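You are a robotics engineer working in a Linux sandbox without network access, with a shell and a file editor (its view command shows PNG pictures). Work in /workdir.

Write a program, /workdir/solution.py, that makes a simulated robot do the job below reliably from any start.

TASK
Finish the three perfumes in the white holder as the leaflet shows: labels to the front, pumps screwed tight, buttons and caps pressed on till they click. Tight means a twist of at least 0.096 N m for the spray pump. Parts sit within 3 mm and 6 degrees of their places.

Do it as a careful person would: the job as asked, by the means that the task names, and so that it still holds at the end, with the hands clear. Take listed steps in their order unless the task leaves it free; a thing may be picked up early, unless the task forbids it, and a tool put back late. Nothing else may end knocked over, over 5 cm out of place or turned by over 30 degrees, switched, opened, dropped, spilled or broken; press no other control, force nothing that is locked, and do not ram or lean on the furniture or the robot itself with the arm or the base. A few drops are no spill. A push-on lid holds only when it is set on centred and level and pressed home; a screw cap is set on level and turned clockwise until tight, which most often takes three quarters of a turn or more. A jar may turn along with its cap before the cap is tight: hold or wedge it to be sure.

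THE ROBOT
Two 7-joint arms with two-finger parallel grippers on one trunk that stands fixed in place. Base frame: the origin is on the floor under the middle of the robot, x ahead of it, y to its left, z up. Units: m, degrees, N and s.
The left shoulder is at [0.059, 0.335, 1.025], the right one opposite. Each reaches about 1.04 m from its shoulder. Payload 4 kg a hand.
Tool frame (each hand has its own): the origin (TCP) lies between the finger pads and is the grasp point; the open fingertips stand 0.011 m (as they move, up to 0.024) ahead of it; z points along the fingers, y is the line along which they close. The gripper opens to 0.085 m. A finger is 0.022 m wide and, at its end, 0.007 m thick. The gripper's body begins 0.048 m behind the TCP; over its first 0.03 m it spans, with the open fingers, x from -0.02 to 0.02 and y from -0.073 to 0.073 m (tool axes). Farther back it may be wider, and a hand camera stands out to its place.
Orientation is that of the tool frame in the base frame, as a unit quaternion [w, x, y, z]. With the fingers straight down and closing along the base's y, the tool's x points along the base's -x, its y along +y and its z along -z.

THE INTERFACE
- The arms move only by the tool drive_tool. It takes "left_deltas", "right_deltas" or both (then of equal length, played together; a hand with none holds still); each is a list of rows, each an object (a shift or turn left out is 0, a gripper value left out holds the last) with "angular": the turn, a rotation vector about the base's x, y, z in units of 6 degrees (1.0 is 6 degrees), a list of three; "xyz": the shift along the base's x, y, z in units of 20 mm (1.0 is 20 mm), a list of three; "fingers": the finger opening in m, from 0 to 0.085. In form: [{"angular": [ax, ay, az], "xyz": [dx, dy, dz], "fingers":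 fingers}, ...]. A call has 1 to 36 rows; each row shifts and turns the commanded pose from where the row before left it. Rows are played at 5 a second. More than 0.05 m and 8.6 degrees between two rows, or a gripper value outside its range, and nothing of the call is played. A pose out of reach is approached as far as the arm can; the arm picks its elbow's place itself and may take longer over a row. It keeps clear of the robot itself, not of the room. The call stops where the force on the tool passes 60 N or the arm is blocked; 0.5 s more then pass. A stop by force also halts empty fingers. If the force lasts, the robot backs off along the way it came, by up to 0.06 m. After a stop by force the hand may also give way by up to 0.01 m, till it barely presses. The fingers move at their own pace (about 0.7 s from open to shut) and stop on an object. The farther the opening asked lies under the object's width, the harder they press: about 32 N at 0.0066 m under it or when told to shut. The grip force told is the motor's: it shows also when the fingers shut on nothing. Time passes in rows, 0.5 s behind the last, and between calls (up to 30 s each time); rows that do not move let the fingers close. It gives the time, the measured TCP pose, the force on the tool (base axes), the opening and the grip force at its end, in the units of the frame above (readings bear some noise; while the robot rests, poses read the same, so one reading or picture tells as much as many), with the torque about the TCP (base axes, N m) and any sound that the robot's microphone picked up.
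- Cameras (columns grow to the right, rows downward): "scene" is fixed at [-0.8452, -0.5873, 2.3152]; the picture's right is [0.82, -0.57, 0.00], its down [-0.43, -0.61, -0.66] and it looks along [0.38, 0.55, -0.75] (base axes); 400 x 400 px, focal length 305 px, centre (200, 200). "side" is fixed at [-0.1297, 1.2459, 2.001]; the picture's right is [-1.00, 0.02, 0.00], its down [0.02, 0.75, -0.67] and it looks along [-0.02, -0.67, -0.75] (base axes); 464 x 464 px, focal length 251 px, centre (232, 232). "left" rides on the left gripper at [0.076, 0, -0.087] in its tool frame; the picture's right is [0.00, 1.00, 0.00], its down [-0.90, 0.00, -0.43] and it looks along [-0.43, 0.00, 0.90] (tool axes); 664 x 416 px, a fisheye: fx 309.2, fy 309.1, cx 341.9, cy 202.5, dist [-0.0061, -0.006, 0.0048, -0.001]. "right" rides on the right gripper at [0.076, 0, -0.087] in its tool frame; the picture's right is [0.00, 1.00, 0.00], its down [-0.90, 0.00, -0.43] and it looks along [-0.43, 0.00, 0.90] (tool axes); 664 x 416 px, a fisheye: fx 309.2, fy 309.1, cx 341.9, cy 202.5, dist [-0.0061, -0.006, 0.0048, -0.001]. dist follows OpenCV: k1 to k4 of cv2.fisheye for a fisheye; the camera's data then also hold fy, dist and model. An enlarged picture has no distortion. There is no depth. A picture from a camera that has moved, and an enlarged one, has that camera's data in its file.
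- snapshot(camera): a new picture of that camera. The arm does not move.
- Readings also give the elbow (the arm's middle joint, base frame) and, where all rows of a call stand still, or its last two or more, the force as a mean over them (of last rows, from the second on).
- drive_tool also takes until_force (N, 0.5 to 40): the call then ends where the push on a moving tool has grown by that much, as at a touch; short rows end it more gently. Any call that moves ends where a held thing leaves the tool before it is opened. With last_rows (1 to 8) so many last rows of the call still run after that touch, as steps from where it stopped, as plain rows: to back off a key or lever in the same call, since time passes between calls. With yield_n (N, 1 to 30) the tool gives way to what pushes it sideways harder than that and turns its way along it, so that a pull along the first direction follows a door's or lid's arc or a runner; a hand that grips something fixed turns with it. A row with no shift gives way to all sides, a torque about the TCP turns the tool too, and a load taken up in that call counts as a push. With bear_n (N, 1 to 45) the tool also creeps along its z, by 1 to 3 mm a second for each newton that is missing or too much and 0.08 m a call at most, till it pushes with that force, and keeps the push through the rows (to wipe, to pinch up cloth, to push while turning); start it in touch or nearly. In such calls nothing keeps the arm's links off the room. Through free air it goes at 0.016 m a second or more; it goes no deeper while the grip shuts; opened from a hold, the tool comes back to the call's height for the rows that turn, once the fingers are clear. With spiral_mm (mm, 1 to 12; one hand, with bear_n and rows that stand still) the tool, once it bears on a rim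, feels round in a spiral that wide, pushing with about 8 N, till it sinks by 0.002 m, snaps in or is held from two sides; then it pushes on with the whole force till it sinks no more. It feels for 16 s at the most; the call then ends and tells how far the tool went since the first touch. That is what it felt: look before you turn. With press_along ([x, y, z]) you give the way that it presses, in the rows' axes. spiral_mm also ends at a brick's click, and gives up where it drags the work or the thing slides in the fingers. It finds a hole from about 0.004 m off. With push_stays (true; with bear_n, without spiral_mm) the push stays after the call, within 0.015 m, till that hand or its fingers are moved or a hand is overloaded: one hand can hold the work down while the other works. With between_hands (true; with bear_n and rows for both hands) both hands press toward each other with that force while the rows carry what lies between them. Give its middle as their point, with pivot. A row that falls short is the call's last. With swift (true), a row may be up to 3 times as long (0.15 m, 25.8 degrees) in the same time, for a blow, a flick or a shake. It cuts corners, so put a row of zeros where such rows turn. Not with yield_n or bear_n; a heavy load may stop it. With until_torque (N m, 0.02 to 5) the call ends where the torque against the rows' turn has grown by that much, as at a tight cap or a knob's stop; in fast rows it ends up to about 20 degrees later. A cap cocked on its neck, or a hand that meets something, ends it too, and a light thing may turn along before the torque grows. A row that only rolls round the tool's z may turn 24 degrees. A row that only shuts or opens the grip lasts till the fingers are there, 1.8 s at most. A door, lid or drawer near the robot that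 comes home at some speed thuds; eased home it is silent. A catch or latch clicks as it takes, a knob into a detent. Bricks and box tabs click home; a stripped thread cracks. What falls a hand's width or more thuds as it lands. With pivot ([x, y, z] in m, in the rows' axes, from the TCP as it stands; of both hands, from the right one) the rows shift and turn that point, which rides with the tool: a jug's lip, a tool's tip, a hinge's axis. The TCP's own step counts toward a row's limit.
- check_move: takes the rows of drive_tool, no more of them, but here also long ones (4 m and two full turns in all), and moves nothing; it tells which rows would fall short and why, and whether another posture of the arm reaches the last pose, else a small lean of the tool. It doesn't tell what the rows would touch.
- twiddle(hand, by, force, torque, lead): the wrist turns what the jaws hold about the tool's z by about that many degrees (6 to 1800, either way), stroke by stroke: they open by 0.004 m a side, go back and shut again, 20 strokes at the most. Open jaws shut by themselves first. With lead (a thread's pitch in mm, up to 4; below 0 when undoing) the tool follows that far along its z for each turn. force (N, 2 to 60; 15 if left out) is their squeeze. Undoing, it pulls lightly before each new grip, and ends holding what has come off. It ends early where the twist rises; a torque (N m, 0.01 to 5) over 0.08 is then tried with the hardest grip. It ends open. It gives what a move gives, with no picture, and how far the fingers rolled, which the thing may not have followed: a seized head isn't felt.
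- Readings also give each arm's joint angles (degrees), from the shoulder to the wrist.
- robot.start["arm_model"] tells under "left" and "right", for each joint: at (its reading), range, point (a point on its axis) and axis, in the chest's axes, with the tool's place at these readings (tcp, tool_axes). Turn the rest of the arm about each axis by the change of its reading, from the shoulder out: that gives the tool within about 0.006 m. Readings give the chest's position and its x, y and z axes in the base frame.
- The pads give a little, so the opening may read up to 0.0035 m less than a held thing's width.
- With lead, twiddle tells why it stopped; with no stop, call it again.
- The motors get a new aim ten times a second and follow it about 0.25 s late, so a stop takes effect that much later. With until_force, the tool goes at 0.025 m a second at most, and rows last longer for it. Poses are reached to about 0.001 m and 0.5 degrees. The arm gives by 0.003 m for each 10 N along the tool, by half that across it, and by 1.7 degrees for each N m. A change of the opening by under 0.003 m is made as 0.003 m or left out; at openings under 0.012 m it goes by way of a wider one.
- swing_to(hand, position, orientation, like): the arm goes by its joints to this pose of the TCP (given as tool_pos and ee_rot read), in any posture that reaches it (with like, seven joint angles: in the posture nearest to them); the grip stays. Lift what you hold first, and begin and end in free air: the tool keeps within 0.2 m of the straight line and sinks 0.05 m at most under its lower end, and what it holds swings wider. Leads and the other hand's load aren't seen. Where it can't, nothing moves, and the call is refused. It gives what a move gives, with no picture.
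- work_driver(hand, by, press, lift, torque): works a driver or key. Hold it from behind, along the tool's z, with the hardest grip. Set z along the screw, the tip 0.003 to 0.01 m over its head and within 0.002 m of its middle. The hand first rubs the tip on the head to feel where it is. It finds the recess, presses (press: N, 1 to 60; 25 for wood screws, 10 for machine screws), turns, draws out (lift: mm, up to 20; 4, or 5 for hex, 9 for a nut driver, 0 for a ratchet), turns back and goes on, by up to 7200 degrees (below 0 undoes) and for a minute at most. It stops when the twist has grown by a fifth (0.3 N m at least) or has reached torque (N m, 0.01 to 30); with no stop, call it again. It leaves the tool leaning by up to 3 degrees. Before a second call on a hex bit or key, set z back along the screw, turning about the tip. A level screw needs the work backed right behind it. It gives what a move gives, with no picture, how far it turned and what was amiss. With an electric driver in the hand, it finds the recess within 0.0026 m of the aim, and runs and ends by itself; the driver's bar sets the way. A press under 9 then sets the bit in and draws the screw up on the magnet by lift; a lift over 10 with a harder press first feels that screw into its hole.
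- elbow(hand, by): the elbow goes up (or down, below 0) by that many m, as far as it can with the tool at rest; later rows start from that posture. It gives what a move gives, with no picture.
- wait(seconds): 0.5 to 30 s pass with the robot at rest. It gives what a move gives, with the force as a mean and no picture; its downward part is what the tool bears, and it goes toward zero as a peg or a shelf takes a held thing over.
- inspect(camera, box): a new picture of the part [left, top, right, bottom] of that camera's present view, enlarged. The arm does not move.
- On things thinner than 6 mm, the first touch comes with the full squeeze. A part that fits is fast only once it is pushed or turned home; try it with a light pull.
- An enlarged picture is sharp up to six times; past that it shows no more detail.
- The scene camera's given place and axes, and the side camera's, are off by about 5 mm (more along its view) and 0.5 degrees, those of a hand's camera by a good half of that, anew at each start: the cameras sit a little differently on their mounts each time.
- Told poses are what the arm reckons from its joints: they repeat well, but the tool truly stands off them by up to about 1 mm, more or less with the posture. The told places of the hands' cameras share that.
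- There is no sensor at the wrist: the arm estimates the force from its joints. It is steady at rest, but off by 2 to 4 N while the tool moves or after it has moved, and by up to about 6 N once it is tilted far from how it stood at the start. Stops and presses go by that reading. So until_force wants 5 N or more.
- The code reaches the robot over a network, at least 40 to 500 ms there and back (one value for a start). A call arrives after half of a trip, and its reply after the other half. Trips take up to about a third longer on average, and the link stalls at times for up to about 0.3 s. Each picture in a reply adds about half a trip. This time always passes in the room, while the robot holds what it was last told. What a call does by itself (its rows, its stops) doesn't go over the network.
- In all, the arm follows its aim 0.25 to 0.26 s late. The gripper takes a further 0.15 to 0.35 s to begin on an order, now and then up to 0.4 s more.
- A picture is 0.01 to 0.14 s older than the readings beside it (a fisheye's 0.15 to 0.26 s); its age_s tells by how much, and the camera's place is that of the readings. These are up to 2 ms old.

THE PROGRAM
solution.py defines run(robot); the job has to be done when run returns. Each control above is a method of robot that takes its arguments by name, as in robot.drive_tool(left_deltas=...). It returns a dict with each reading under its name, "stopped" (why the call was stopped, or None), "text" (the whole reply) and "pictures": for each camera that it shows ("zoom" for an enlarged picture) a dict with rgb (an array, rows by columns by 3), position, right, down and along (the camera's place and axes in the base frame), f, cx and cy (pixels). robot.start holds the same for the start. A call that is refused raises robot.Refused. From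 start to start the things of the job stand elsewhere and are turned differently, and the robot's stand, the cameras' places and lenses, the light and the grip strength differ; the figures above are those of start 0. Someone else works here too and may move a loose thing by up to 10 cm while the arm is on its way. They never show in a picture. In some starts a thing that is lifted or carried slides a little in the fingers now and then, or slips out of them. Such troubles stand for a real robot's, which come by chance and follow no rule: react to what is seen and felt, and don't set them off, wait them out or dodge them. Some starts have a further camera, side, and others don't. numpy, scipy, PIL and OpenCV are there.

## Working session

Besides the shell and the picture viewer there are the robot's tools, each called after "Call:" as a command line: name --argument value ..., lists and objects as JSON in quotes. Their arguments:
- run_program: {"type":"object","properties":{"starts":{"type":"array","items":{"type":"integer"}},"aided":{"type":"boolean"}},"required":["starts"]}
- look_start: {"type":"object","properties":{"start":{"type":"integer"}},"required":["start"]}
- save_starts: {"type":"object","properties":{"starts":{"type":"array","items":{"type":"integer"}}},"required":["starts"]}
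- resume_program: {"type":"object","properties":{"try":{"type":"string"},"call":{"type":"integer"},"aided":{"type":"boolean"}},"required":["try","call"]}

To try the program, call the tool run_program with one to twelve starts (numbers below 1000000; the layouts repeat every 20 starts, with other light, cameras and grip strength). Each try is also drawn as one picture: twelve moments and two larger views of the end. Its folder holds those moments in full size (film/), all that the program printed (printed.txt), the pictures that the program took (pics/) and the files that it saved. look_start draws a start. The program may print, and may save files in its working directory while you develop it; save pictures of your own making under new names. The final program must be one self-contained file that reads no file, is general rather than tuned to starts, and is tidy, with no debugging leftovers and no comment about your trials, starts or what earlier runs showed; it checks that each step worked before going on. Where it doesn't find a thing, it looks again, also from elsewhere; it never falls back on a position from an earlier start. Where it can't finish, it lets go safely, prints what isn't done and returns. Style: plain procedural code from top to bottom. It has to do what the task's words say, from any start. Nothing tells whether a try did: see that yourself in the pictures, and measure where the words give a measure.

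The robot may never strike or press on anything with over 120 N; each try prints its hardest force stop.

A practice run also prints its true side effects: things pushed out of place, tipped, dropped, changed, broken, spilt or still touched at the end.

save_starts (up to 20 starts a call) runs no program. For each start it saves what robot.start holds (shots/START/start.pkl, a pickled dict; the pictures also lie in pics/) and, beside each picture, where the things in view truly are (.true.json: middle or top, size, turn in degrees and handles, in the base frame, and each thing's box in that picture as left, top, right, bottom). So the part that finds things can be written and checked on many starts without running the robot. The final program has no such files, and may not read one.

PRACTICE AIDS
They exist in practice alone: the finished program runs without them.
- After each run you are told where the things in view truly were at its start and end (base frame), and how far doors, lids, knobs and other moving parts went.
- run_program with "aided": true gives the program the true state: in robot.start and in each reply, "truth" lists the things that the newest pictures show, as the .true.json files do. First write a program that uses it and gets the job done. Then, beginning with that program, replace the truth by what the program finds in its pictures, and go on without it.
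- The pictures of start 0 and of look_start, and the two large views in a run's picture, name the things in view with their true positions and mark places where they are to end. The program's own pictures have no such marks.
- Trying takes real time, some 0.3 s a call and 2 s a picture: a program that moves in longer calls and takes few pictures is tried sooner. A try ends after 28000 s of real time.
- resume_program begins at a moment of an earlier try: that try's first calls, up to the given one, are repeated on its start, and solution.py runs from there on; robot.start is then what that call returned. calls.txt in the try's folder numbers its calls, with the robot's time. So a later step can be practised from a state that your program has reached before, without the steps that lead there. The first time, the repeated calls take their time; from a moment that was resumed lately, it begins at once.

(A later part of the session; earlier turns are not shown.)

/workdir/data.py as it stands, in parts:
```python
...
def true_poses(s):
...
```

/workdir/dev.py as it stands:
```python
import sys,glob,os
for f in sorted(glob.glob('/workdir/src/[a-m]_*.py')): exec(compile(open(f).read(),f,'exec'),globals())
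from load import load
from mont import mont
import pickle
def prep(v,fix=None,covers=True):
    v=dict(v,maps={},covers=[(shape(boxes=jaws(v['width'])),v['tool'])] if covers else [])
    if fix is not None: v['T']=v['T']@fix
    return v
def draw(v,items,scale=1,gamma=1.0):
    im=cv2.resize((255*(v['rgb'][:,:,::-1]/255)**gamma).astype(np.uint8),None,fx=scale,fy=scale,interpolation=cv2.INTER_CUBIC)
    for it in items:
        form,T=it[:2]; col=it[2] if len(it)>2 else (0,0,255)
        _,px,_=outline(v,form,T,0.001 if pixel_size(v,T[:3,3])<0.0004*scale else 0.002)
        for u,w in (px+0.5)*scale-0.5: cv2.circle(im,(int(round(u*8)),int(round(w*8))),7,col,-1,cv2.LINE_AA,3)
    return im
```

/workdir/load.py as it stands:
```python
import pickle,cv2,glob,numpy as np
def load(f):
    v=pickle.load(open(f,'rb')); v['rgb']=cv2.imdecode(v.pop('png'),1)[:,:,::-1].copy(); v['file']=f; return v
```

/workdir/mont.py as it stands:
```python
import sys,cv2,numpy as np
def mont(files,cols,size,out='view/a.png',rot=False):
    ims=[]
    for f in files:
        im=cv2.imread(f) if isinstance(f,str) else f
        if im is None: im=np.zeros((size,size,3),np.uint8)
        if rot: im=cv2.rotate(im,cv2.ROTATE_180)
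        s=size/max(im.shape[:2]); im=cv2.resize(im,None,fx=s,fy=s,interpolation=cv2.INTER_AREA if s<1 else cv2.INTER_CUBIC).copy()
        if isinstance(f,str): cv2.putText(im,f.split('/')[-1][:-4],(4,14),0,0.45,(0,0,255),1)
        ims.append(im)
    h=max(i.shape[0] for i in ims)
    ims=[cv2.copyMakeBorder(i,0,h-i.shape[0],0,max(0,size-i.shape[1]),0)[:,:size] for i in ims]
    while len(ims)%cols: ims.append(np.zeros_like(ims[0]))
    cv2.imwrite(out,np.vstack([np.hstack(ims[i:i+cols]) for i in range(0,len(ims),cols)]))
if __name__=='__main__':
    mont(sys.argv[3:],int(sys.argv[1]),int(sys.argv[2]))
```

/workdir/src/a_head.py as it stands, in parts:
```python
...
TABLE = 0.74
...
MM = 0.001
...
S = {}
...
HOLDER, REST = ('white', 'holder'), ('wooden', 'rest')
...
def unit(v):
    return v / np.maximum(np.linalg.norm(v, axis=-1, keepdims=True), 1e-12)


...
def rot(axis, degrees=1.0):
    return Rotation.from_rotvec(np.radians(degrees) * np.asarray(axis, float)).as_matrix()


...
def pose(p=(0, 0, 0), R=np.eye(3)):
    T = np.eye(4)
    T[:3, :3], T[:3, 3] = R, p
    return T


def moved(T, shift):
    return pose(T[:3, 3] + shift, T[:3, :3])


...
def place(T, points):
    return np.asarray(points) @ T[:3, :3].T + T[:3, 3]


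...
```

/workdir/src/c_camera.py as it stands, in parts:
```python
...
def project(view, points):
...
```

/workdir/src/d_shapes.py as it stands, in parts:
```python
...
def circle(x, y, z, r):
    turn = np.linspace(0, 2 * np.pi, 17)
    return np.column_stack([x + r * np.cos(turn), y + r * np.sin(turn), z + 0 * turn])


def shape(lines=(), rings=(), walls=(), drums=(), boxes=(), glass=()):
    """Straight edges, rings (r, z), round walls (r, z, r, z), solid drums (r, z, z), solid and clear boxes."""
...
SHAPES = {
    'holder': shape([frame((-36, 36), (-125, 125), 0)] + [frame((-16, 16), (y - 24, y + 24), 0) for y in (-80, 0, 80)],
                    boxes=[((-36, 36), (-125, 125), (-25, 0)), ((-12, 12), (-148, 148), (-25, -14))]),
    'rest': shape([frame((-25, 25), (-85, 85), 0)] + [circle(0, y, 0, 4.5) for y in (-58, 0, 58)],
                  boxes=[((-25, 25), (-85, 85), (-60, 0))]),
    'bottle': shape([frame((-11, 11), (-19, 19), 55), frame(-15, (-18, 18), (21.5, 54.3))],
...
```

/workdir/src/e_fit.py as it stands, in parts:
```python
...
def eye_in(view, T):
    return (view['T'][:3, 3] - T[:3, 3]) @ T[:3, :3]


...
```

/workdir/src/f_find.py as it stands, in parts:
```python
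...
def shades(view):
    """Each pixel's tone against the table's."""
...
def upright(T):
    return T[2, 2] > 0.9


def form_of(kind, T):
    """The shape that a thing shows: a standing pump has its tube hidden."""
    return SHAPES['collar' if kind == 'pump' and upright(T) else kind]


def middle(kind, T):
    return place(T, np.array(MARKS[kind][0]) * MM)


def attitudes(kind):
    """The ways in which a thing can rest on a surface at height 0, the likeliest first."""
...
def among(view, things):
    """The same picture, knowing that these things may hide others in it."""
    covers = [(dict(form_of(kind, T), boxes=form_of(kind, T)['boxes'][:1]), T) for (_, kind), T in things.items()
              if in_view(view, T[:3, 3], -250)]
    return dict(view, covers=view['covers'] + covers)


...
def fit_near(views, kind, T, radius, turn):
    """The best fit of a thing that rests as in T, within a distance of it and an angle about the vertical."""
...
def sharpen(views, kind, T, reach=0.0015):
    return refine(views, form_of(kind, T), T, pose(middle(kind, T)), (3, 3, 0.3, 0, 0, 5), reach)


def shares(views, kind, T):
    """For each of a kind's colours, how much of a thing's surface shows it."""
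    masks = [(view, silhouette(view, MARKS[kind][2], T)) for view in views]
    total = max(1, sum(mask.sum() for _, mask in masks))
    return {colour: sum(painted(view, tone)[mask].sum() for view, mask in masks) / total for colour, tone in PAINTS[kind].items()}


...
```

View /workdir/view/a.png

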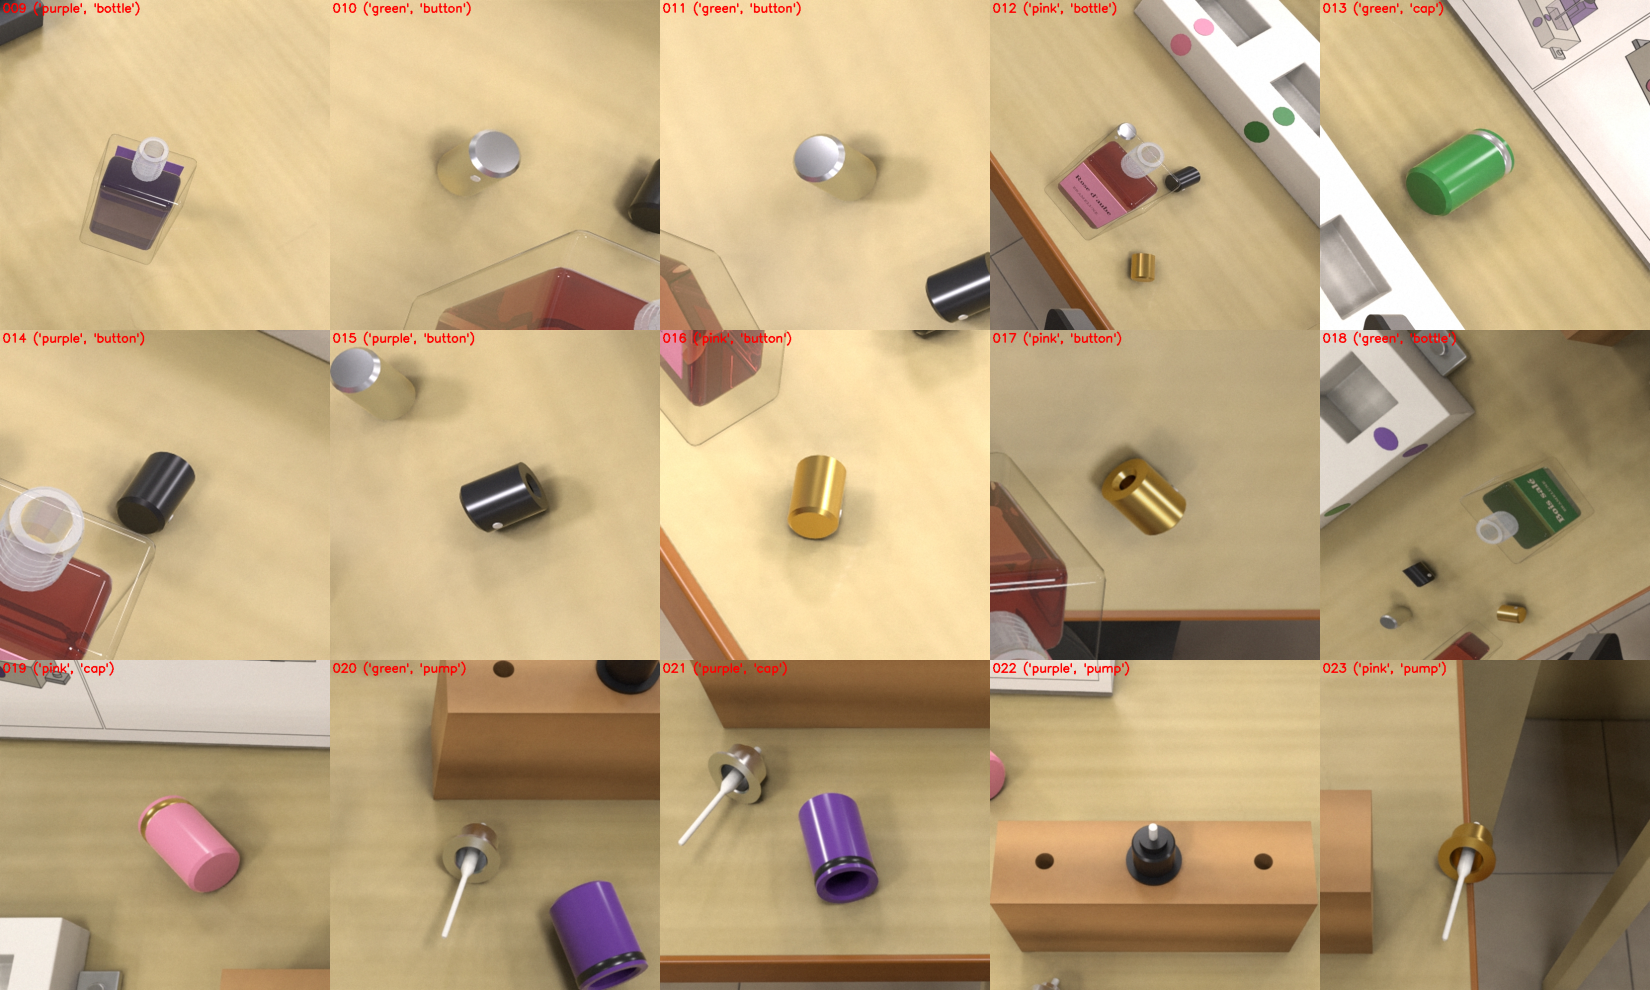

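View /workdir/runs/021_start11/film.png

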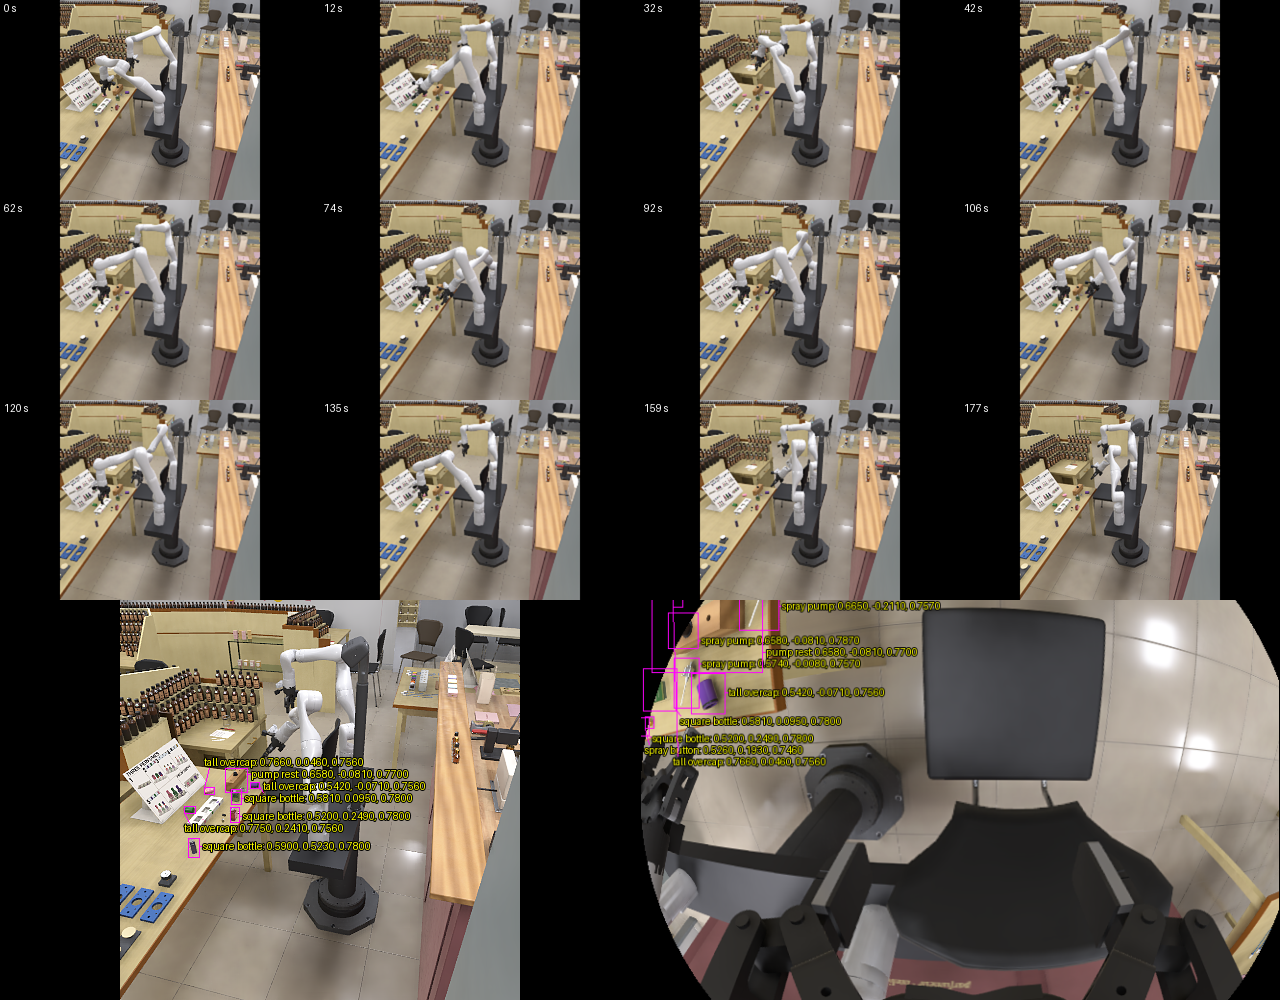

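Call:
run_program --starts '[12,14,15,17,18,19]'

```text
start 12: the program ran to its end; ended at 163 s after 127 calls; force stops 0; side effects: none; picture: runs/022_start12/film.png
truly, at the start (base frame, m): square bottle middle [0.671, 0.406, 0.78], turned -78.0 degrees; square bottle middle [0.748, 0.176, 0.78], turned -113.0 degrees; square bottle middle [0.582, 0.532, 0.78], turned -104.0 degrees; spray pump middle [0.619, -0.285, 0.757], turned -63.0 degrees; spray button middle [0.544, 0.117, 0.746], turned 13.0 degrees; tall overcap middle [0.511, -0.109, 0.756], turned 54.0 degrees; spray pump middle [0.582, -0.083, 0.787], turned -87.0 degrees; spray button middle [0.573, 0.066, 0.746], turned -171.0 degrees; tall overcap middle [0.51, -0.224, 0.756], turned -104.0 degrees; spray pump middle [0.586, -0.141, 0.787], turned -87.0 degrees; spray button middle [0.589, 0.254, 0.746], turned 86.0 degrees; tall overcap middle [0.701, -0.16, 0.756], turned -24.0 degrees; pump rest middle [0.586, -0.141, 0.77], turned -87.0 degrees
truly, at the end (base frame, m): square bottle middle [0.671, 0.406, 0.78], turned -78.0 degrees; square bottle middle [0.748, 0.176, 0.78], turned -113.0 degrees; square bottle middle [0.582, 0.532, 0.78], turned -104.0 degrees; spray pump middle [0.619, -0.285, 0.757], turned -63.0 degrees; spray button middle [0.544, 0.117, 0.746], turned 13.0 degrees; tall overcap middle [0.511, -0.109, 0.756], turned 54.0 degrees; spray pump middle [0.582, -0.083, 0.787], turned -87.0 degrees; spray button middle [0.573, 0.066, 0.746], turned -171.0 degrees; tall overcap middle [0.51, -0.224, 0.756], turned -104.0 degrees; spray pump middle [0.586, -0.141, 0.787], turned -87.0 degrees; spray button middle [0.589, 0.254, 0.746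], turned 86.0 degrees; tall overcap middle [0.701, -0.16, 0.756], turned -24.0 degrees; pump rest middle [0.586, -0.141, 0.77], turned -87.0 degrees

start 14: the program ran to its end; ended at 139 s after 127 calls; force stops 0; side effects: none; picture: runs/022_start14/film.png
truly, at the start (base frame, m): square bottle middle [0.796, 0.099, 0.78], turned 143.0 degrees; square bottle middle [0.773, 0.351, 0.78], turned -29.0 degrees; square bottle middle [0.76, 0.212, 0.78], turned 116.0 degrees; spray pump middle [0.637, -0.346, 0.758], turned 126.0 degrees; spray button middle [0.616, 0.089, 0.748], turned -59.0 degrees; tall overcap middle [0.721, -0.142, 0.756], turned -176.0 degrees; spray pump middle [0.557, -0.091, 0.758], turned 148.0 degrees; spray button middle [0.562, -0.007, 0.746], turned 61.0 degrees; tall overcap middle [0.722, -0.067, 0.756], turned -171.0 degrees; spray pump middle [0.575, -0.23, 0.787], turned -90.0 degrees; spray button middle [0.581, 0.069, 0.746], turned -59.0 degrees; tall overcap middle [0.828, -0.256, 0.756], turned 31.0 degrees; pump rest middle [0.575, -0.23, 0.77], turned -90.0 degrees
truly, at the end (base frame, m): square bottle middle [0.796, 0.099, 0.78], turned 143.0 degrees; square bottle middle [0.773, 0.351, 0.78], turned -29.0 degrees; square bottle middle [0.76, 0.212, 0.78], turned 116.0 degrees; spray pump middle [0.637, -0.346, 0.758], turned 126.0 degrees; spray button middle [0.616, 0.089, 0.748], turned -59.0 degrees; tall overcap middle [0.721, -0.142, 0.756], turned -176.0 degrees; spray pump middle [0.557, -0.091, 0.758], turned 148.0 degrees; spray button middle [0.562, -0.007, 0.746], turned 61.0 degrees; tall overcap middle [0.722, -0.067, 0.756], turned -171.0 degrees; spray pump middle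 [0.575, -0.23, 0.787], turned -90.0 degrees; spray button middle [0.581, 0.069, 0.746], turned -59.0 degrees; tall overcap middle [0.828, -0.256, 0.756], turned 31.0 degrees; pump rest middle [0.575, -0.23, 0.77], turned -90.0 degrees

start 15: the program ran to its end; ended at 153 s after 127 calls; force stops 0; side effects: none; picture: runs/022_start15/film.png
truly, at the start (base frame, m): square bottle middle [0.565, 0.203, 0.78], turned 15.0 degrees; square bottle middle [0.778, 0.0, 0.78], turned 152.0 degrees; square bottle middle [0.579, 0.384, 0.78], turned -35.0 degrees; spray pump middle [0.624, -0.277, 0.787], turned -79.0 degrees; spray button middle [0.608, 0.138, 0.746], turned 76.0 degrees; tall overcap middle [0.745, -0.193, 0.756], turned -101.0 degrees; spray pump middle [0.593, -0.088, 0.758], turned -62.0 degrees; spray button middle [0.511, 0.119, 0.748], turned -79.0 degrees; tall overcap middle [0.784, -0.066, 0.756], turned 87.0 degrees; spray pump middle [0.612, -0.22, 0.787], turned -79.0 degrees; spray button middle [0.588, 0.079, 0.748], turned -78.0 degrees; tall overcap middle [0.605, 0.032, 0.756], turned 88.0 degrees; pump rest middle [0.612, -0.22, 0.77], turned -79.0 degrees
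truly, at the end (base frame, m): square bottle middle [0.565, 0.203, 0.78], turned 15.0 degrees; square bottle middle [0.778, 0.0, 0.78], turned 152.0 degrees; square bottle middle [0.579, 0.384, 0.78], turned -35.0 degrees; spray pump middle [0.624, -0.277, 0.787], turned -79.0 degrees; spray button middle [0.608, 0.138, 0.746], turned 76.0 degrees; tall overcap middle [0.745, -0.193, 0.756], turned -101.0 degrees; spray pump middle [0.593, -0.088, 0.758], turned -62.0 degrees; spray button middle [0.511, 0.119, 0.748], turned -79.0 degrees; tall overcap middle [0.784, -0.066, 0.756], turned 87.0 degrees; spray pump middle [0.612, -0.22, 0.787], turned -79.0 degrees; spray button middle [0.588, 0.079, 0.748], turned -78.0 degrees; tall overcap middle [0.605, 0.032, 0.756], turned 88.0 degrees; pump rest middle [0.612, -0.22, 0.77], turned -79.0 degrees

start 17: the program ran to its end; ended at 185 s after 129 calls; force stops 0; side effects: none; picture: runs/022_start17/film.png
truly, at the start (base frame, m): square bottle middle [0.589, 0.257, 0.78], turned 8.0 degrees; square bottle middle [0.76, 0.285, 0.78], turned 136.0 degrees; square bottle middle [0.547, 0.428, 0.78], turned -108.0 degrees; spray pump middle [0.688, -0.26, 0.787], turned -66.0 degrees; spray button middle [0.572, 0.208, 0.746], turned 14.0 degrees; tall overcap middle [0.811, -0.172, 0.756], turned -124.0 degrees; spray pump middle [0.542, -0.035, 0.758], turned 123.0 degrees; spray button middle [0.545, 0.135, 0.746], turned 63.0 degrees; tall overcap middle [0.518, -0.194, 0.756], turned 85.0 degrees; spray pump middle [0.665, -0.207, 0.787], turned -66.0 degrees; spray button middle [0.614, 0.198, 0.746], turned 108.0 degrees; tall overcap middle [0.641, -0.072, 0.756], turned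 172.0 degrees; pump rest middle [0.665, -0.207, 0.77], turned -66.0 degrees
truly, at the end (base frame, m): square bottle middle [0.589, 0.257, 0.78], turned 8.0 degrees; square bottle middle [0.76, 0.285, 0.78], turned 136.0 degrees; square bottle middle [0.547, 0.428, 0.78], turned -108.0 degrees; spray pump middle [0.688, -0.26, 0.787], turned -66.0 degrees; spray button middle [0.572, 0.208, 0.746], turned 14.0 degrees; tall overcap middle [0.811, -0.172, 0.756], turned -124.0 degrees; spray pump middle [0.542, -0.035, 0.758], turned 123.0 degrees; spray button middle [0.545, 0.135, 0.746], turned 63.0 degrees; tall overcap middle [0.518, -0.194, 0.756], turned 85.0 degrees; spray pump middle [0.665, -0.207, 0.787], turned -66.0 degrees; spray button middle [0.614, 0.198, 0.746], turned 108.0 degrees; tall overcap middle [0.641, -0.072, 0.756], turned 172.0 degrees; pump rest middle [0.665, -0.207, 0.77], turned -66.0 degrees; pressure gauge middle [0.605, 0.615, 0.766], turned -90.0 degrees; gauge rest middle [0.605, 0.615, 0.748], turned -90.0 degrees; inlet frame middle [0.565, 0.75, 0.746], turned -90.0 degrees

start 18: the program ran to its end; ended at 185 s after 127 calls; force stops 0; side effects: none; picture: runs/022_start18/film.png
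truly, at the start (base frame, m): square bottle middle [0.599, 0.169, 0.78], turned 139.0 degrees; square bottle middle [0.652, 0.321, 0.78], turned -143.0 degrees; square bottle middle [0.606, 0.432, 0.78], turned -90.0 degrees; spray pump middle [0.562, -0.26, 0.787], turned -84.0 degrees; spray button middle [0.561, 0.103, 0.746], turned -10.0 degrees; tall overcap middle [0.672, -0.159, 0.756], turned -50.0 degrees; spray pump middle [0.596, -0.006, 0.758], turned 159.0 degrees; spray button middle [0.517, 0.095, 0.746], turned 40.0 degrees; tall overcap middle [0.768, 0.049, 0.756], turned 68.0 degrees; spray pump middle [0.555, -0.202, 0.787], turned -84.0 degrees; spray button middle [0.544, 0.24, 0.746], turned 107.0 degrees; tall overcap middle [0.809, 0.171, 0.756], turned -174.0 degrees; pump rest middle [0.555, -0.202, 0.77], turned -84.0 degrees
truly, at the end (base frame, m): square bottle middle [0.599, 0.169, 0.78], turned 139.0 degrees; square bottle middle [0.652, 0.321, 0.78], turned -143.0 degrees; square bottle middle [0.606, 0.432, 0.78], turned -90.0 degrees; spray pump middle [0.562, -0.26, 0.787], turned -84.0 degrees; spray button middle [0.561, 0.103, 0.746], turned -10.0 degrees; tall overcap middle [0.672, -0.159, 0.756], turned -50.0 degrees; spray pump middle [0.596, -0.006, 0.758], turned 159.0 degrees; spray button middle [0.517, 0.095, 0.746], turned 40.0 degrees; tall overcap middle [0.768, 0.049, 0.756], turned 68.0 degrees; spray pump middle [0.555, -0.202, 0.787], turned -84.0 degrees; spray button middle [0.544, 0.24, 0.746], turned 107.0 degrees; tall overcap middle [0.809, 0.171, 0.756], turned -174.0 degrees; pump rest middle [0.555, -0.202, 0.77], turned -84.0 degrees

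start 19: the program ran to its end; ended at 166 s after 127 calls; force stops 0; side effects: none; picture: runs/022_start19/film.png
truly, at the start (base frame, m): square bottle middle [0.716, 0.403, 0.78], turned -17.0 degrees; square bottle middle [0.576, 0.239, 0.78], turned -53.0 degrees; square bottle middle [0.625, 0.41, 0.78], turned -66.0 degrees; spray pump middle [0.608, -0.242, 0.787], turned -82.0 degrees; spray button middle [0.604, 0.066, 0.746], turned 131.0 degrees; tall overcap middle [0.764, 0.085, 0.756], turned -78.0 degrees; spray pump middle [0.583, -0.061, 0.757], turned 81.0 degrees; spray button middle [0.528, 0.022, 0.746], turned -64.0 degrees; tall overcap middle [0.702, -0.176, 0.756], turned -69.0 degrees; spray pump middle [0.599, -0.184, 0.787], turned -82.0 degrees; spray button middle [0.555, 0.17, 0.746], turned 21.0 degrees; tall overcap middle [0.608, 0.013, 0.756], turned 118.0 degrees; pump rest middle [0.599, -0.184, 0.77], turned -82.0 degrees
truly, at the end (base frame, m): square bottle middle [0.716, 0.403, 0.78], turned -17.0 degrees; square bottle middle [0.576, 0.239, 0.78], turned -53.0 degrees; square bottle middle [0.625, 0.41, 0.78], turned -66.0 degrees; spray pump middle [0.608, -0.242, 0.787], turned -82.0 degrees; spray button middle [0.604, 0.066, 0.746], turned 131.0 degrees; tall overcap middle [0.764, 0.085, 0.756], turned -78.0 degrees; spray pump middle [0.583, -0.061, 0.757], turned 81.0 degrees; spray button middle [0.528, 0.022, 0.746], turned -64.0 degrees; tall overcap middle [0.702, -0.176, 0.756], turned -69.0 degrees; spray pump middle [0.599, -0.184, 0.787], turned -82.0 degrees; spray button middle [0.555, 0.17, 0.746], turned 21.0 degrees; tall overcap middle [0.608, 0.013, 0.756], turned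 118.0 degrees; pump rest middle [0.599, -0.184, 0.77], turned -82.0 degrees
```

```bash
cd /workdir; cat > t9.py <<'E'
from data import *
import glob
for d in sorted(glob.glob('runs/02[12]_start*')):
    s=int(d.split('start')[1]); v=load(sorted(glob.glob(d+'/v*.pkl'))[-1]); th=v['world']['things']
    out=[]
    for kind,Ts in true_poses(s):
        k='pump' if kind=='collar' else kind
        best=min(((np.linalg.norm(middle(k,T)-middle(k,U))+0.0001*np.linalg.norm(T[:3,2]-U[:3,2]),key,T,U) for key,T in th.items() if key[1]==k for U in Ts),key=lambda a:a[0],default=None)
        if best is None: out.append(k+' MISSING'); continue
        _,key,T,U=best
        if kind=='pump': U=min(Ts,key=lambda U:np.linalg.norm(U[:3,2]-T[:3,2]))
        e=np.linalg.norm(middle(k,T)-middle(k,U))*1000; a=np.degrees(np.arccos(np.clip(T[:3,2]@U[:3,2] if k not in('bottle','rest') else T[:3,0]@U[:3,0],-1,1)))
        if e>2.5 or (8<a<172) or (k=='bottle' and a>90): out.append('%s %s %.1fmm %.0f'%(*key,e,a))
    print(s,len(th),np.round(v['world']['edges'],3),np.round(th[HOLDER][:2,3],3),out)
E
python t9.py; python - <<'E'
import sys; sys.path.insert(0,'/workdir')
from dev import *
ims=[]
for d in sorted(glob.glob('runs/022_start*')):
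    for f in sorted(glob.glob(d+'/v*.pkl')):
        v=load(f)
        if v['tag'][1]=='button':
            im=v['rgb'][:,:,::-1].copy(); h=im.shape[0]; im=im[h//5:h-h//5,h//5:h-h//5].copy(); cv2.putText(im,d[-2:]+' '+f[-6:-4]+' '+v['tag'][0],(5,20),0,0.6,(0,0,255),2); ims.append(im)
print(ims[0].shape)
mont(ims,8,200)
E
```

```text
11 14 [ 0.488 -0.216] [0.685 0.23 ] ['purple cap 4.3mm 178']
12 14 [ 0.492 -0.316] [0.686 0.13 ] ['green button 2.3mm 9']
14 14 [ 0.492 -0.364] [0.686 0.079] ['green button 3.5mm 0']
15 14 [ 0.488 -0.364] [0.685 0.08 ] []
17 14 [ 0.488 -0.316] [0.683 0.131] ['pink button 2.5mm 179', 'green pump 2.7mm 1']
18 14 [ 0.488 -0.316] [0.684 0.13 ] ['pink pump 2.6mm 0', 'green pump 2.6mm 1', 'green button 3.9mm 179']
19 14 [ 0.488 -0.416] [0.685 0.03 ] ['green button 2.2mm 93']
(400, 400, 3)
```

View /workdir/view/a.png

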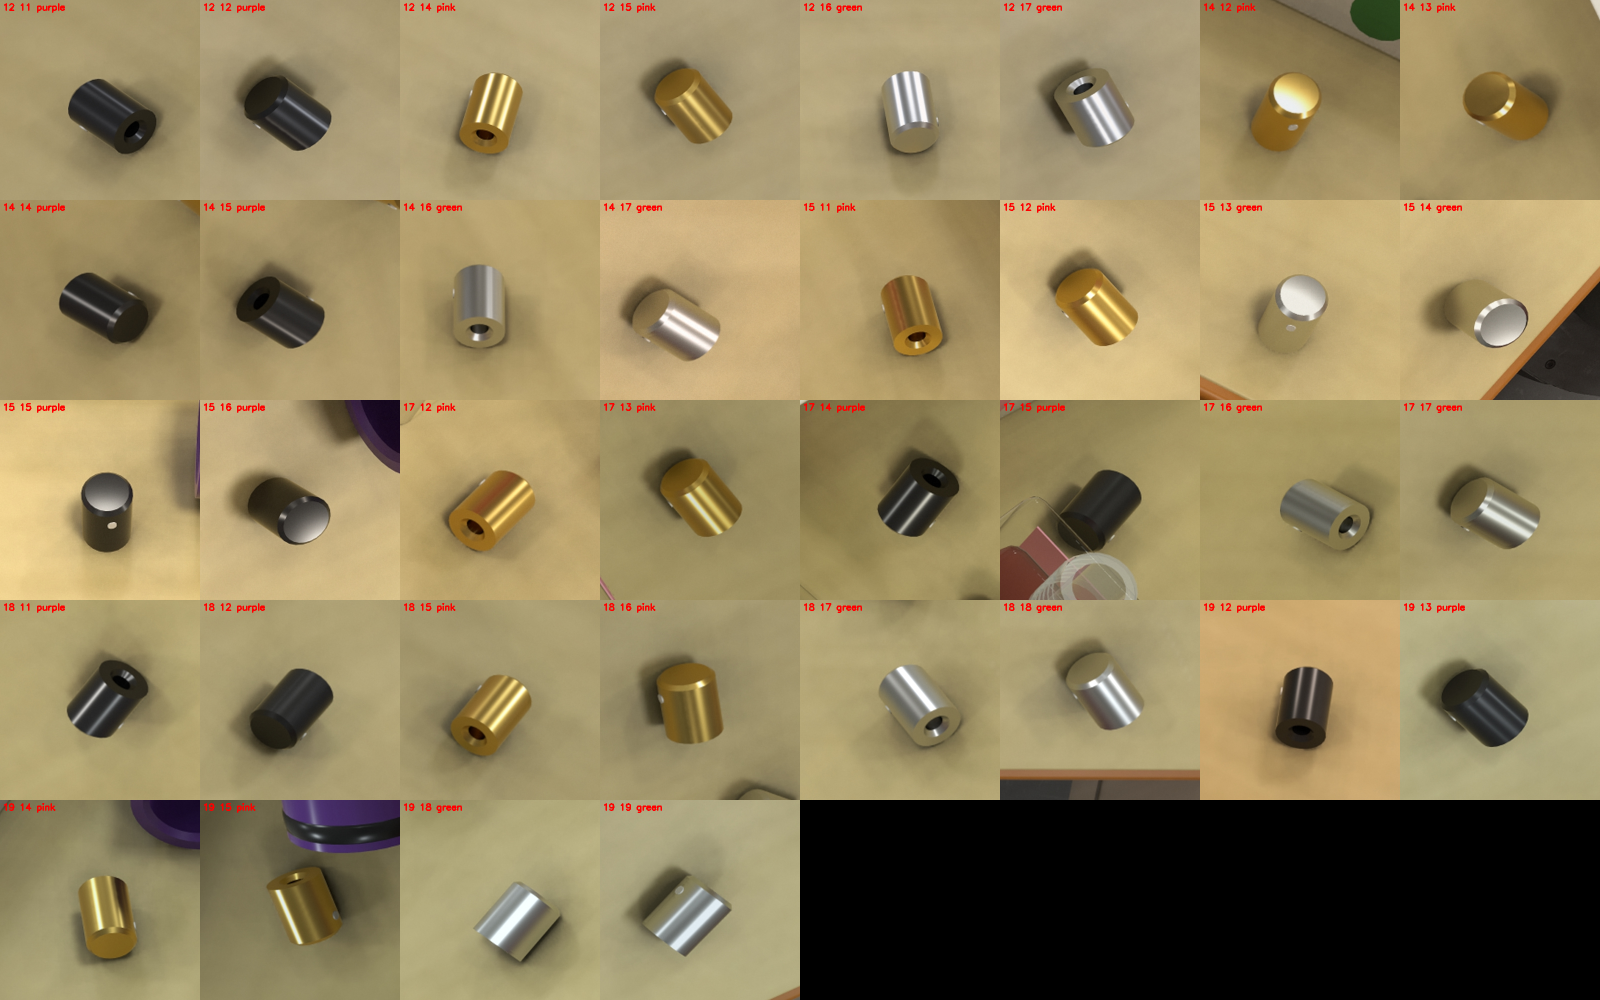

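```bash
cd /workdir; python - <<'E'
import sys; sys.path.insert(0,'/workdir')
from dev import *
ims=[]
for kind in ('cap','bottle','pump'):
  for d in sorted(glob.glob('runs/022_start*')):
    for f in sorted(glob.glob(d+'/v*.pkl')):
        v=load(f)
        if v['tag'][1]==kind:
            im=v['rgb'][:,:,::-1].copy(); h=im.shape[0]; im=im[h//6:h-h//6,h//6:h-h//6].copy(); cv2.putText(im,d[-2:]+' '+f[-6:-4]+' '+v['tag'][0],(5,24),0,0.9,(0,0,255),2); ims.append(im)
mont(ims,9,180)
E
```

```text
(no output)
```

View /workdir/view/a.png

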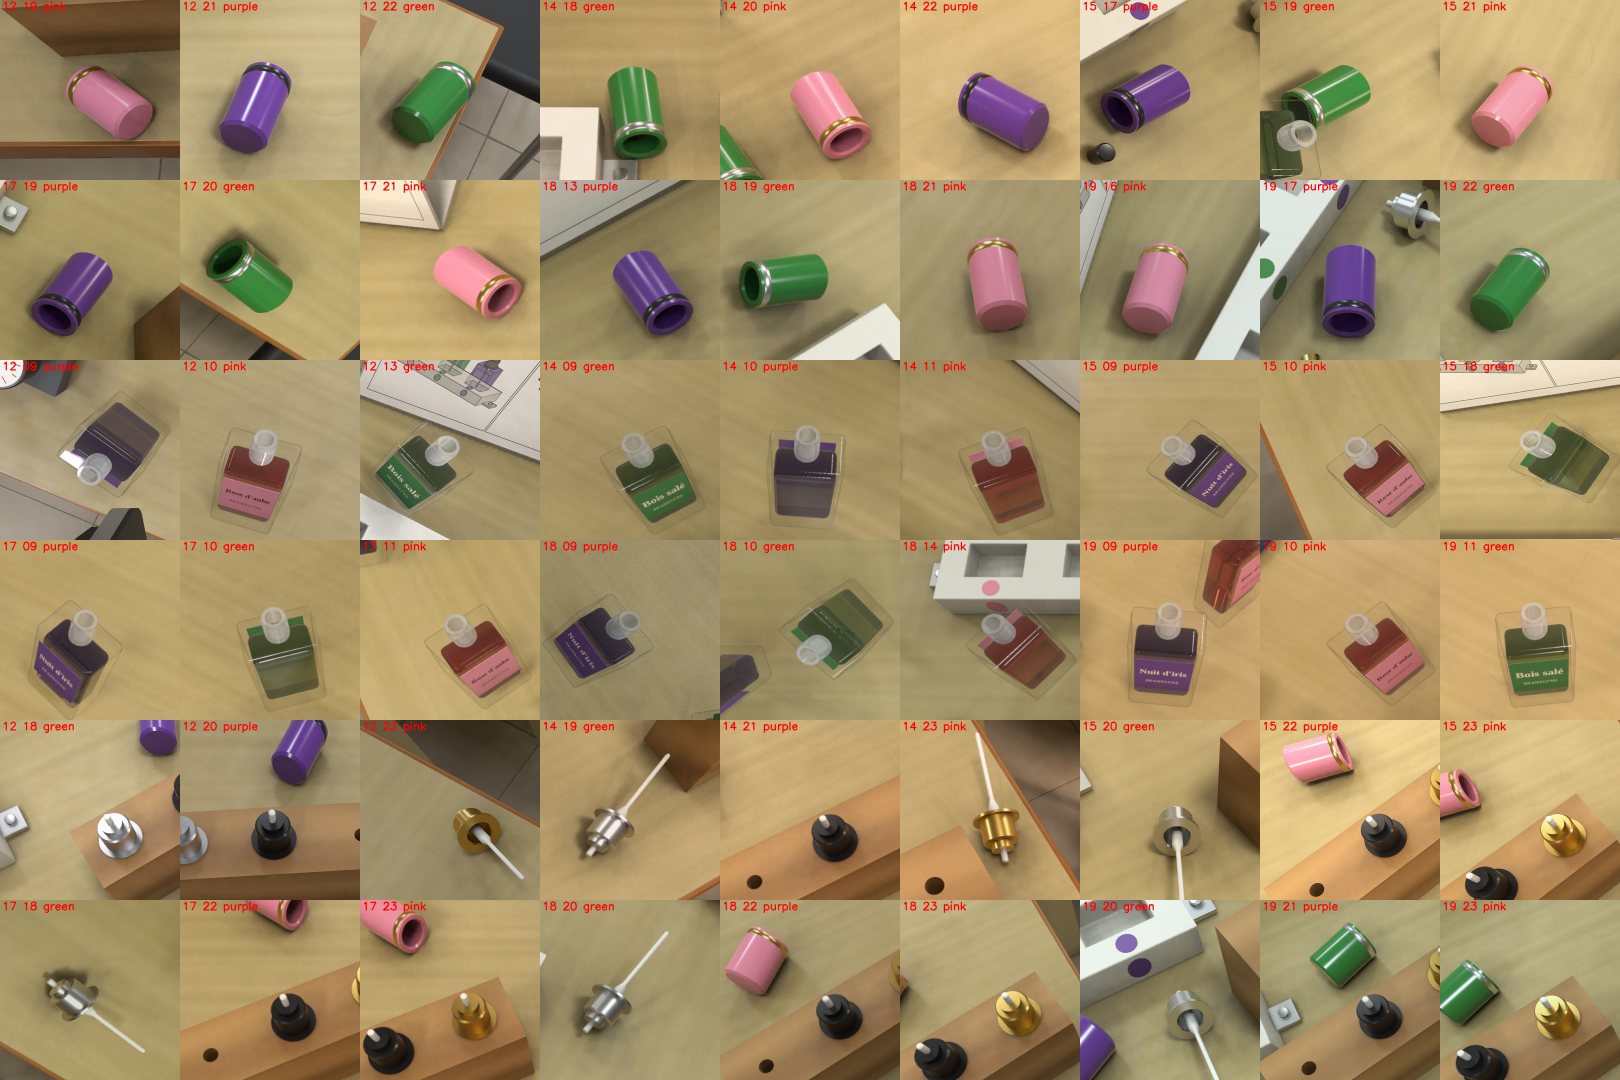

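```bash
cd /workdir; cat >> src/h_look.py <<'E'


def hollow(view, kind, T):
    """How much darker the middle of a cap's or button's nearer end is than its rim."""
    length, inside, rim = {'cap': (46, 7, 14.2), 'button': (16, 1.2, 5)}[kind]
    z = length * (eye_in(view, T)[2] > length * MM / 2)
    light = [map_coordinates(shades(view)[..., 0], project(view, place(T, circle(0, 0, z, r) * MM)).T[::-1], order=1, mode='nearest')
             for r in (inside, rim)]
    return np.median(light[1]) - np.median(light[0])


def reversed_ends(kind, T):
    """A bottle turned half round, or a cap or button with its ends swapped."""
    centre = SHAPES[kind]['centre']
    return T @ pose(centre, rot(Z if kind == 'bottle' else X, 180)) @ pose(-centre)


def close_fits(view, kind, T, radius):
    """How a part near T fits a close picture in each way of resting, as (pose, clearness, evidence), the best first."""
    guesses = [moved(A, [*middle(kind, T)[:2], TABLE]) for A in attitudes(kind)]
    poses = [fit_near([view], kind, guess, radius, 180)[1] for guess in ([T] if kind == 'pump' and upright(T) else guesses)]
    if kind != 'pump':
        poses.append(fit_near([view], kind, reversed_ends(kind, poses[0]), 0.003, 10)[1])
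    return sorted((sharpen([view], kind, T) for T in poses), key=lambda fit: -fit[2])
E
cat > t10.py <<'E'
from data import *
import glob,time
kinds=sys.argv[1].split(',')
ims=[]
for d in sorted(glob.glob('runs/02[12]_start*')):
    s=int(d.split('start')[1]); tp=true_poses(s)
    for f in sorted(glob.glob(d+'/v*.pkl')):
        v=load(f); key=v['tag']
        if key[1] not in kinds: continue
        kind=key[1]; S.update(v['world']); v=among(prep(v),{k:T for k,T in S['things'].items() if k!=key})
        t=time.time(); fits=close_fits(v,kind,S['things'][key],0.008); t=time.time()-t
        T,clear,ev=fits[0]
        Us=[U for k,Ts in tp if k.replace('collar','pump')==kind for U in Ts]
        U=min(Us,key=lambda U:np.linalg.norm(middle(kind,U)-middle(kind,T))+0.01*np.linalg.norm(U[:3,2]-T[:3,2]))
        ax=0 if kind=='bottle' else 2
        e=eye_in(v,T)-form_of(kind,T)['centre']
        print(s,f[-7:-4],key[0],'err',np.round(1000*(middle(kind,T)-middle(kind,U)),1)[:2],'%4.0f'%np.degrees(np.arccos(np.clip(T[:3,ax]@U[:3,ax],-1,1))),'clear %.2f'%clear,'ev',[round(1000*x[2]) for x in fits[:3]],
          ('facing %.2f hollow %.2f'%(unit(e)[2],hollow(v,kind,T)) if kind in('cap','button') else ''),{c[:2]:round(float(x),2) for c,x in shares([v],kind,T).items() if x>0.02},'%.1fs'%t)
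        im=draw(v,[(form_of(kind,T),T)]); h=im.shape[0]; ims.append(im[h//5:h-h//5,h//5:h-h//5])
mont(ims,8,200)
E
python t10.py button,cap
```

```text
11 010 green err [ 0.4 -0.4]    0 clear 0.51 ev [30, 10, -11] facing 0.81 hollow 0.06 {'gr': 0.56} 0.5s
11 011 green err [-0.7  0.5]    0 clear 0.57 ev [38, 19, -2] facing 0.81 hollow 0.02 {'gr': 0.54} 0.4s
11 013 green err [0. 0.]    0 clear 0.59 ev [119, 37, -3] facing 0.58 hollow 0.24 {'gr': 0.95} 0.3s
11 014 purple err [ 0.3 -0.1]    1 clear 0.75 ev [60, 48, 16] facing 0.58 hollow 0.01 {'gr': 0.07, 'pu': 0.7} 0.4s
11 015 purple err [-1.2  0.4]    1 clear 0.78 ev [66, 38, -8] facing -0.28 hollow 0.37 {'gr': 0.14, 'pu': 0.7} 0.4s
11 016 pink err [-0.3  0.7]    0 clear 0.74 ev [58, 47, 15] facing 0.58 hollow 0.02 {'pi': 0.56, 'gr': 0.04} 0.4s
11 017 pink err [-1.1 -0.3]    0 clear 0.72 ev [58, 42, 12] facing -0.57 hollow 0.67 {'pi': 0.39} 0.4s
11 019 pink err [-1.   0.7]    0 clear 0.65 ev [146, 58, -28] facing 0.59 hollow 0.07 {'pi': 0.99} 0.3s
11 021 purple err [-0.4  0.3]    0 clear 0.65 ev [159, 49, -21] facing -0.58 hollow 0.59 {'pu': 0.75} 0.3s
12 011 purple err [ 0.6 -0.5]    0 clear 0.80 ev [67, 50, 16] facing -0.58 hollow 0.65 {'gr': 0.03, 'pu': 0.74} 0.4s
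12 012 purple err [ 0.  -0.4]    0 clear 0.76 ev [61, 49, 15] facing 0.56 hollow 0.06 {'gr': 0.07, 'pu': 0.68} 0.3s
12 014 pink err [ 1.1 -0.4]    1 clear 0.76 ev [63, 50, 16] facing -0.57 hollow 0.73 {'pi': 0.45, 'gr': 0.03} 0.3s
12 015 pink err [0.8 0.2]    1 clear 0.74 ev [58, 46, 16] facing 0.56 hollow 0.07 {'pi': 0.62} 0.3s
12 016 green err [ 0.8 -0.5]    1 clear 0.54 ev [32, 25, -5] facing 0.57 hollow 0.01 {'gr': 0.64} 0.3s
12 017 green err [0.1 0.1]    0 clear 0.71 ev [56, 40, -16] facing -0.52 hollow 0.27 {'gr': 0.66, 'pu': 0.04} 0.4s
12 019 pink err [ 0.1 -0.5]    0 clear 0.68 ev [156, 55, -26] facing 0.58 hollow -0.01 {'pi': 1.0} 0.3s
12 021 purple err [ 0.6 -0.1]    0 clear 0.74 ev [182, 56, 0] facing 0.58 hollow 0.16 {'pu': 0.92} 0.3s
12 022 green err [ 0.6 -1.4]    1 clear 0.71 ev [169, 67, 10] facing 0.57 hollow 0.11 {'gr': 0.86} 0.3s
14 012 pink err [-0.3 -0.5]    0 clear 0.78 ev [65, 40, 13] facing 0.81 hollow -0.17 {'pi': 0.3, 'gr': 0.03} 0.4s
14 013 pink err [-1.7  0.3]    0 clear 0.77 ev [64, 42, 15] facing 0.81 hollow 0.06 {'pi': 0.53} 0.4s
14 014 purple err [-1.4  0.3]    0 clear 0.71 ev [55, 42, 18] facing 0.58 hollow 0.01 {'gr': 0.09, 'pu': 0.67} 0.3s
14 015 purple err [-0.8 -0.3]    0 clear 0.79 ev [66, 52, 16] facing -0.58 hollow 0.77 {'gr': 0.06, 'pu': 0.7} 0.4s
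14 016 green err [-0.1  0.6]    0 clear 0.59 ev [40, 26, 1] facing -0.59 hollow 0.54 {'gr': 0.69, 'pu': 0.08} 0.4s
14 017 green err [ 0.5 -0.3]    0 clear 0.55 ev [34, 26, -9] facing 0.57 hollow 0.08 {'gr': 0.46, 'pu': 0.1} 0.4s
14 018 green err [0.5 0.2]    0 clear 0.61 ev [141, 50, -28] facing -0.57 hollow 0.49 {'gr': 0.68} 0.3s
14 020 pink err [0.8 1. ]    0 clear 0.71 ev [185, 68, -29] facing -0.57 hollow 0.36 {'pi': 0.76} 0.4s
14 022 purple err [1.4 0.3]    0 clear 0.72 ev [174, 38, -57] facing 0.49 hollow 0.14 {'pu': 1.0} 0.3s
15 011 pink err [1.7 0.7]    1 clear 0.78 ev [65, 49, 15] facing -0.57 hollow 0.66 {'pi': 0.5} 0.4s
15 012 pink err [-0.1 -0.5]    0 clear 0.76 ev [60, 48, 20] facing 0.58 hollow 0.07 {'pi': 0.4} 0.4s
15 013 green err [0.5 0.4]    0 clear 0.58 ev [39, 15, 1] facing 0.82 hollow -0.11 {'gr': 0.57} 0.4s
15 014 green err [-0.3  1.6]    0 clear 0.68 ev [53, 26, 4] facing 0.82 hollow -0.06 {'gr': 0.56} 0.4s
15 015 purple err [0.4 0. ]    0 clear 0.78 ev [66, 40, 17] facing 0.82 hollow -0.13 {'gr': 0.26, 'pu': 0.39} 0.4s
15 016 purple err [-1.1  0.4]    0 clear 0.83 ev [73, 48, 24] facing 0.81 hollow -0.22 {'gr': 0.23, 'pu': 0.4} 0.4s
15 017 purple err [0.1 0.8]    0 clear 0.73 ev [195, 79, -33] facing -0.57 hollow 0.78 {'pu': 0.72} 0.3s
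15 019 green err [-0.3  0.3]    0 clear 0.66 ev [131, 63, -13] facing -0.57 hollow 0.60 {'gr': 0.66} 0.3s
15 021 pink err [-0.3  0.5]    0 clear 0.72 ev [176, 86, -23] facing 0.58 hollow 0.12 {'pi': 0.96} 0.4s
17 012 pink err [0.1 0.4]    1 clear 0.76 ev [63, 48, 15] facing -0.58 hollow 0.69 {'pi': 0.4} 0.4s
17 013 pink err [-1.4  1.3]    0 clear 0.76 ev [60, 49, 17] facing 0.57 hollow 0.09 {'pi': 0.47, 'gr': 0.04} 0.4s
17 014 purple err [-0.4  1.7]    0 clear 0.80 ev [68, 51, 15] facing -0.58 hollow 0.70 {'gr': 0.19, 'pu': 0.6} 0.4s
17 015 purple err [-0.1  0.5]    0 clear 0.72 ev [55, 46, 17] facing 0.58 hollow -0.09 {'pu': 0.76} 0.4s
17 016 green err [-0.8  0.8]    0 clear 0.64 ev [46, 30, 0] facing -0.58 hollow 0.71 {'gr': 0.65, 'pu': 0.1} 0.4s
17 017 green err [-1.4  0. ]    0 clear 0.63 ev [44, 36, -4] facing 0.58 hollow 0.08 {'gr': 0.47, 'pu': 0.14} 0.4s
17 019 purple err [-1.5  0.1]    1 clear 0.67 ev [166, 58, -23] facing -0.58 hollow 0.67 {'pu': 0.77} 0.3s
17 020 green err [-0.9 -0.7]    1 clear 0.71 ev [185, 76, -35] facing -0.57 hollow 0.76 {'gr': 0.65} 0.3s
17 021 pink err [-0.2  0.8]    0 clear 0.76 ev [207, 84, -31] facing -0.57 hollow 0.47 {'pi': 0.82} 0.3s
18 011 purple err [-0.5  1.8]    0 clear 0.75 ev [61, 46, 11] facing -0.58 hollow 0.57 {'gr': 0.18, 'pu': 0.63} 0.4s
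18 012 purple err [-0.   0.6]    0 clear 0.76 ev [60, 49, 15] facing 0.57 hollow 0.03 {'pu': 0.73} 0.4s
18 013 purple err [-0.1  0.5]    0 clear 0.74 ev [199, 80, -24] facing -0.57 hollow 0.56 {'pu': 0.76} 0.3s
18 015 pink err [-1.   0.7]    0 clear 0.77 ev [64, 49, 16] facing -0.57 hollow 0.66 {'pi': 0.59} 0.4s
18 016 pink err [-0.7  0.8]    1 clear 0.74 ev [57, 50, -11] facing 0.50 hollow 0.05 {'pi': 0.62} 0.4s
18 017 green err [-0.1  0.9]    0 clear 0.56 ev [36, 21, -4] facing -0.57 hollow 0.81 {'gr': 0.59, 'pu': 0.04} 0.4s
18 018 green err [-0.8 -0.2]    0 clear 0.58 ev [37, 29, 2] facing 0.58 hollow 0.04 {'gr': 0.53, 'pu': 0.12} 0.4s
18 019 green err [-0.6 -0.2]    1 clear 0.60 ev [136, 34, -74] facing -0.49 hollow 0.90 {'gr': 0.79} 0.4s
18 021 pink err [0.1 0.4]    0 clear 0.75 ev [186, 86, -16] facing 0.57 hollow 0.13 {'pi': 0.85} 0.3s
19 012 purple err [ 0.2 -0.6]    0 clear 0.76 ev [62, 47, 15] facing -0.58 hollow 0.60 {'gr': 0.13, 'pu': 0.65} 0.4s
19 013 purple err [-0.   0.9]    0 clear 0.72 ev [56, 45, 18] facing 0.58 hollow 0.06 {'gr': 0.02, 'pu': 0.73} 0.4s
19 014 pink err [-0.5  1.5]    0 clear 0.71 ev [54, 44, 14] facing 0.57 hollow 0.02 {'pi': 0.55} 0.4s
19 015 pink err [-0.3  1.4]    0 clear 0.71 ev [57, 31, -6] facing -0.31 hollow -0.25 {'pi': 0.59} 0.4s
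19 016 pink err [-0.2  2.1]    0 clear 0.67 ev [151, 80, -22] facing 0.58 hollow 0.08 {'pi': 1.0} 0.3s
19 017 purple err [0.  0.6]    0 clear 0.75 ev [204, 43, -36] facing -0.57 hollow 0.69 {'pu': 0.83} 0.4s
19 018 green err [0.1 0.5]    0 clear 0.68 ev [47, 25, -15] facing -0.03 hollow -0.34 {'gr': 0.74, 'pu': 0.09} 0.4s
19 019 green err [2.3 2.5]    0 clear 0.50 ev [26, 12, -9] facing 0.03 hollow 0.02 {'gr': 0.59} 0.4s
19 022 green err [0.2 1.2]    0 clear 0.59 ev [119, 47, 3] facing 0.58 hollow 0.20 {'gr': 0.85} 0.3s
```

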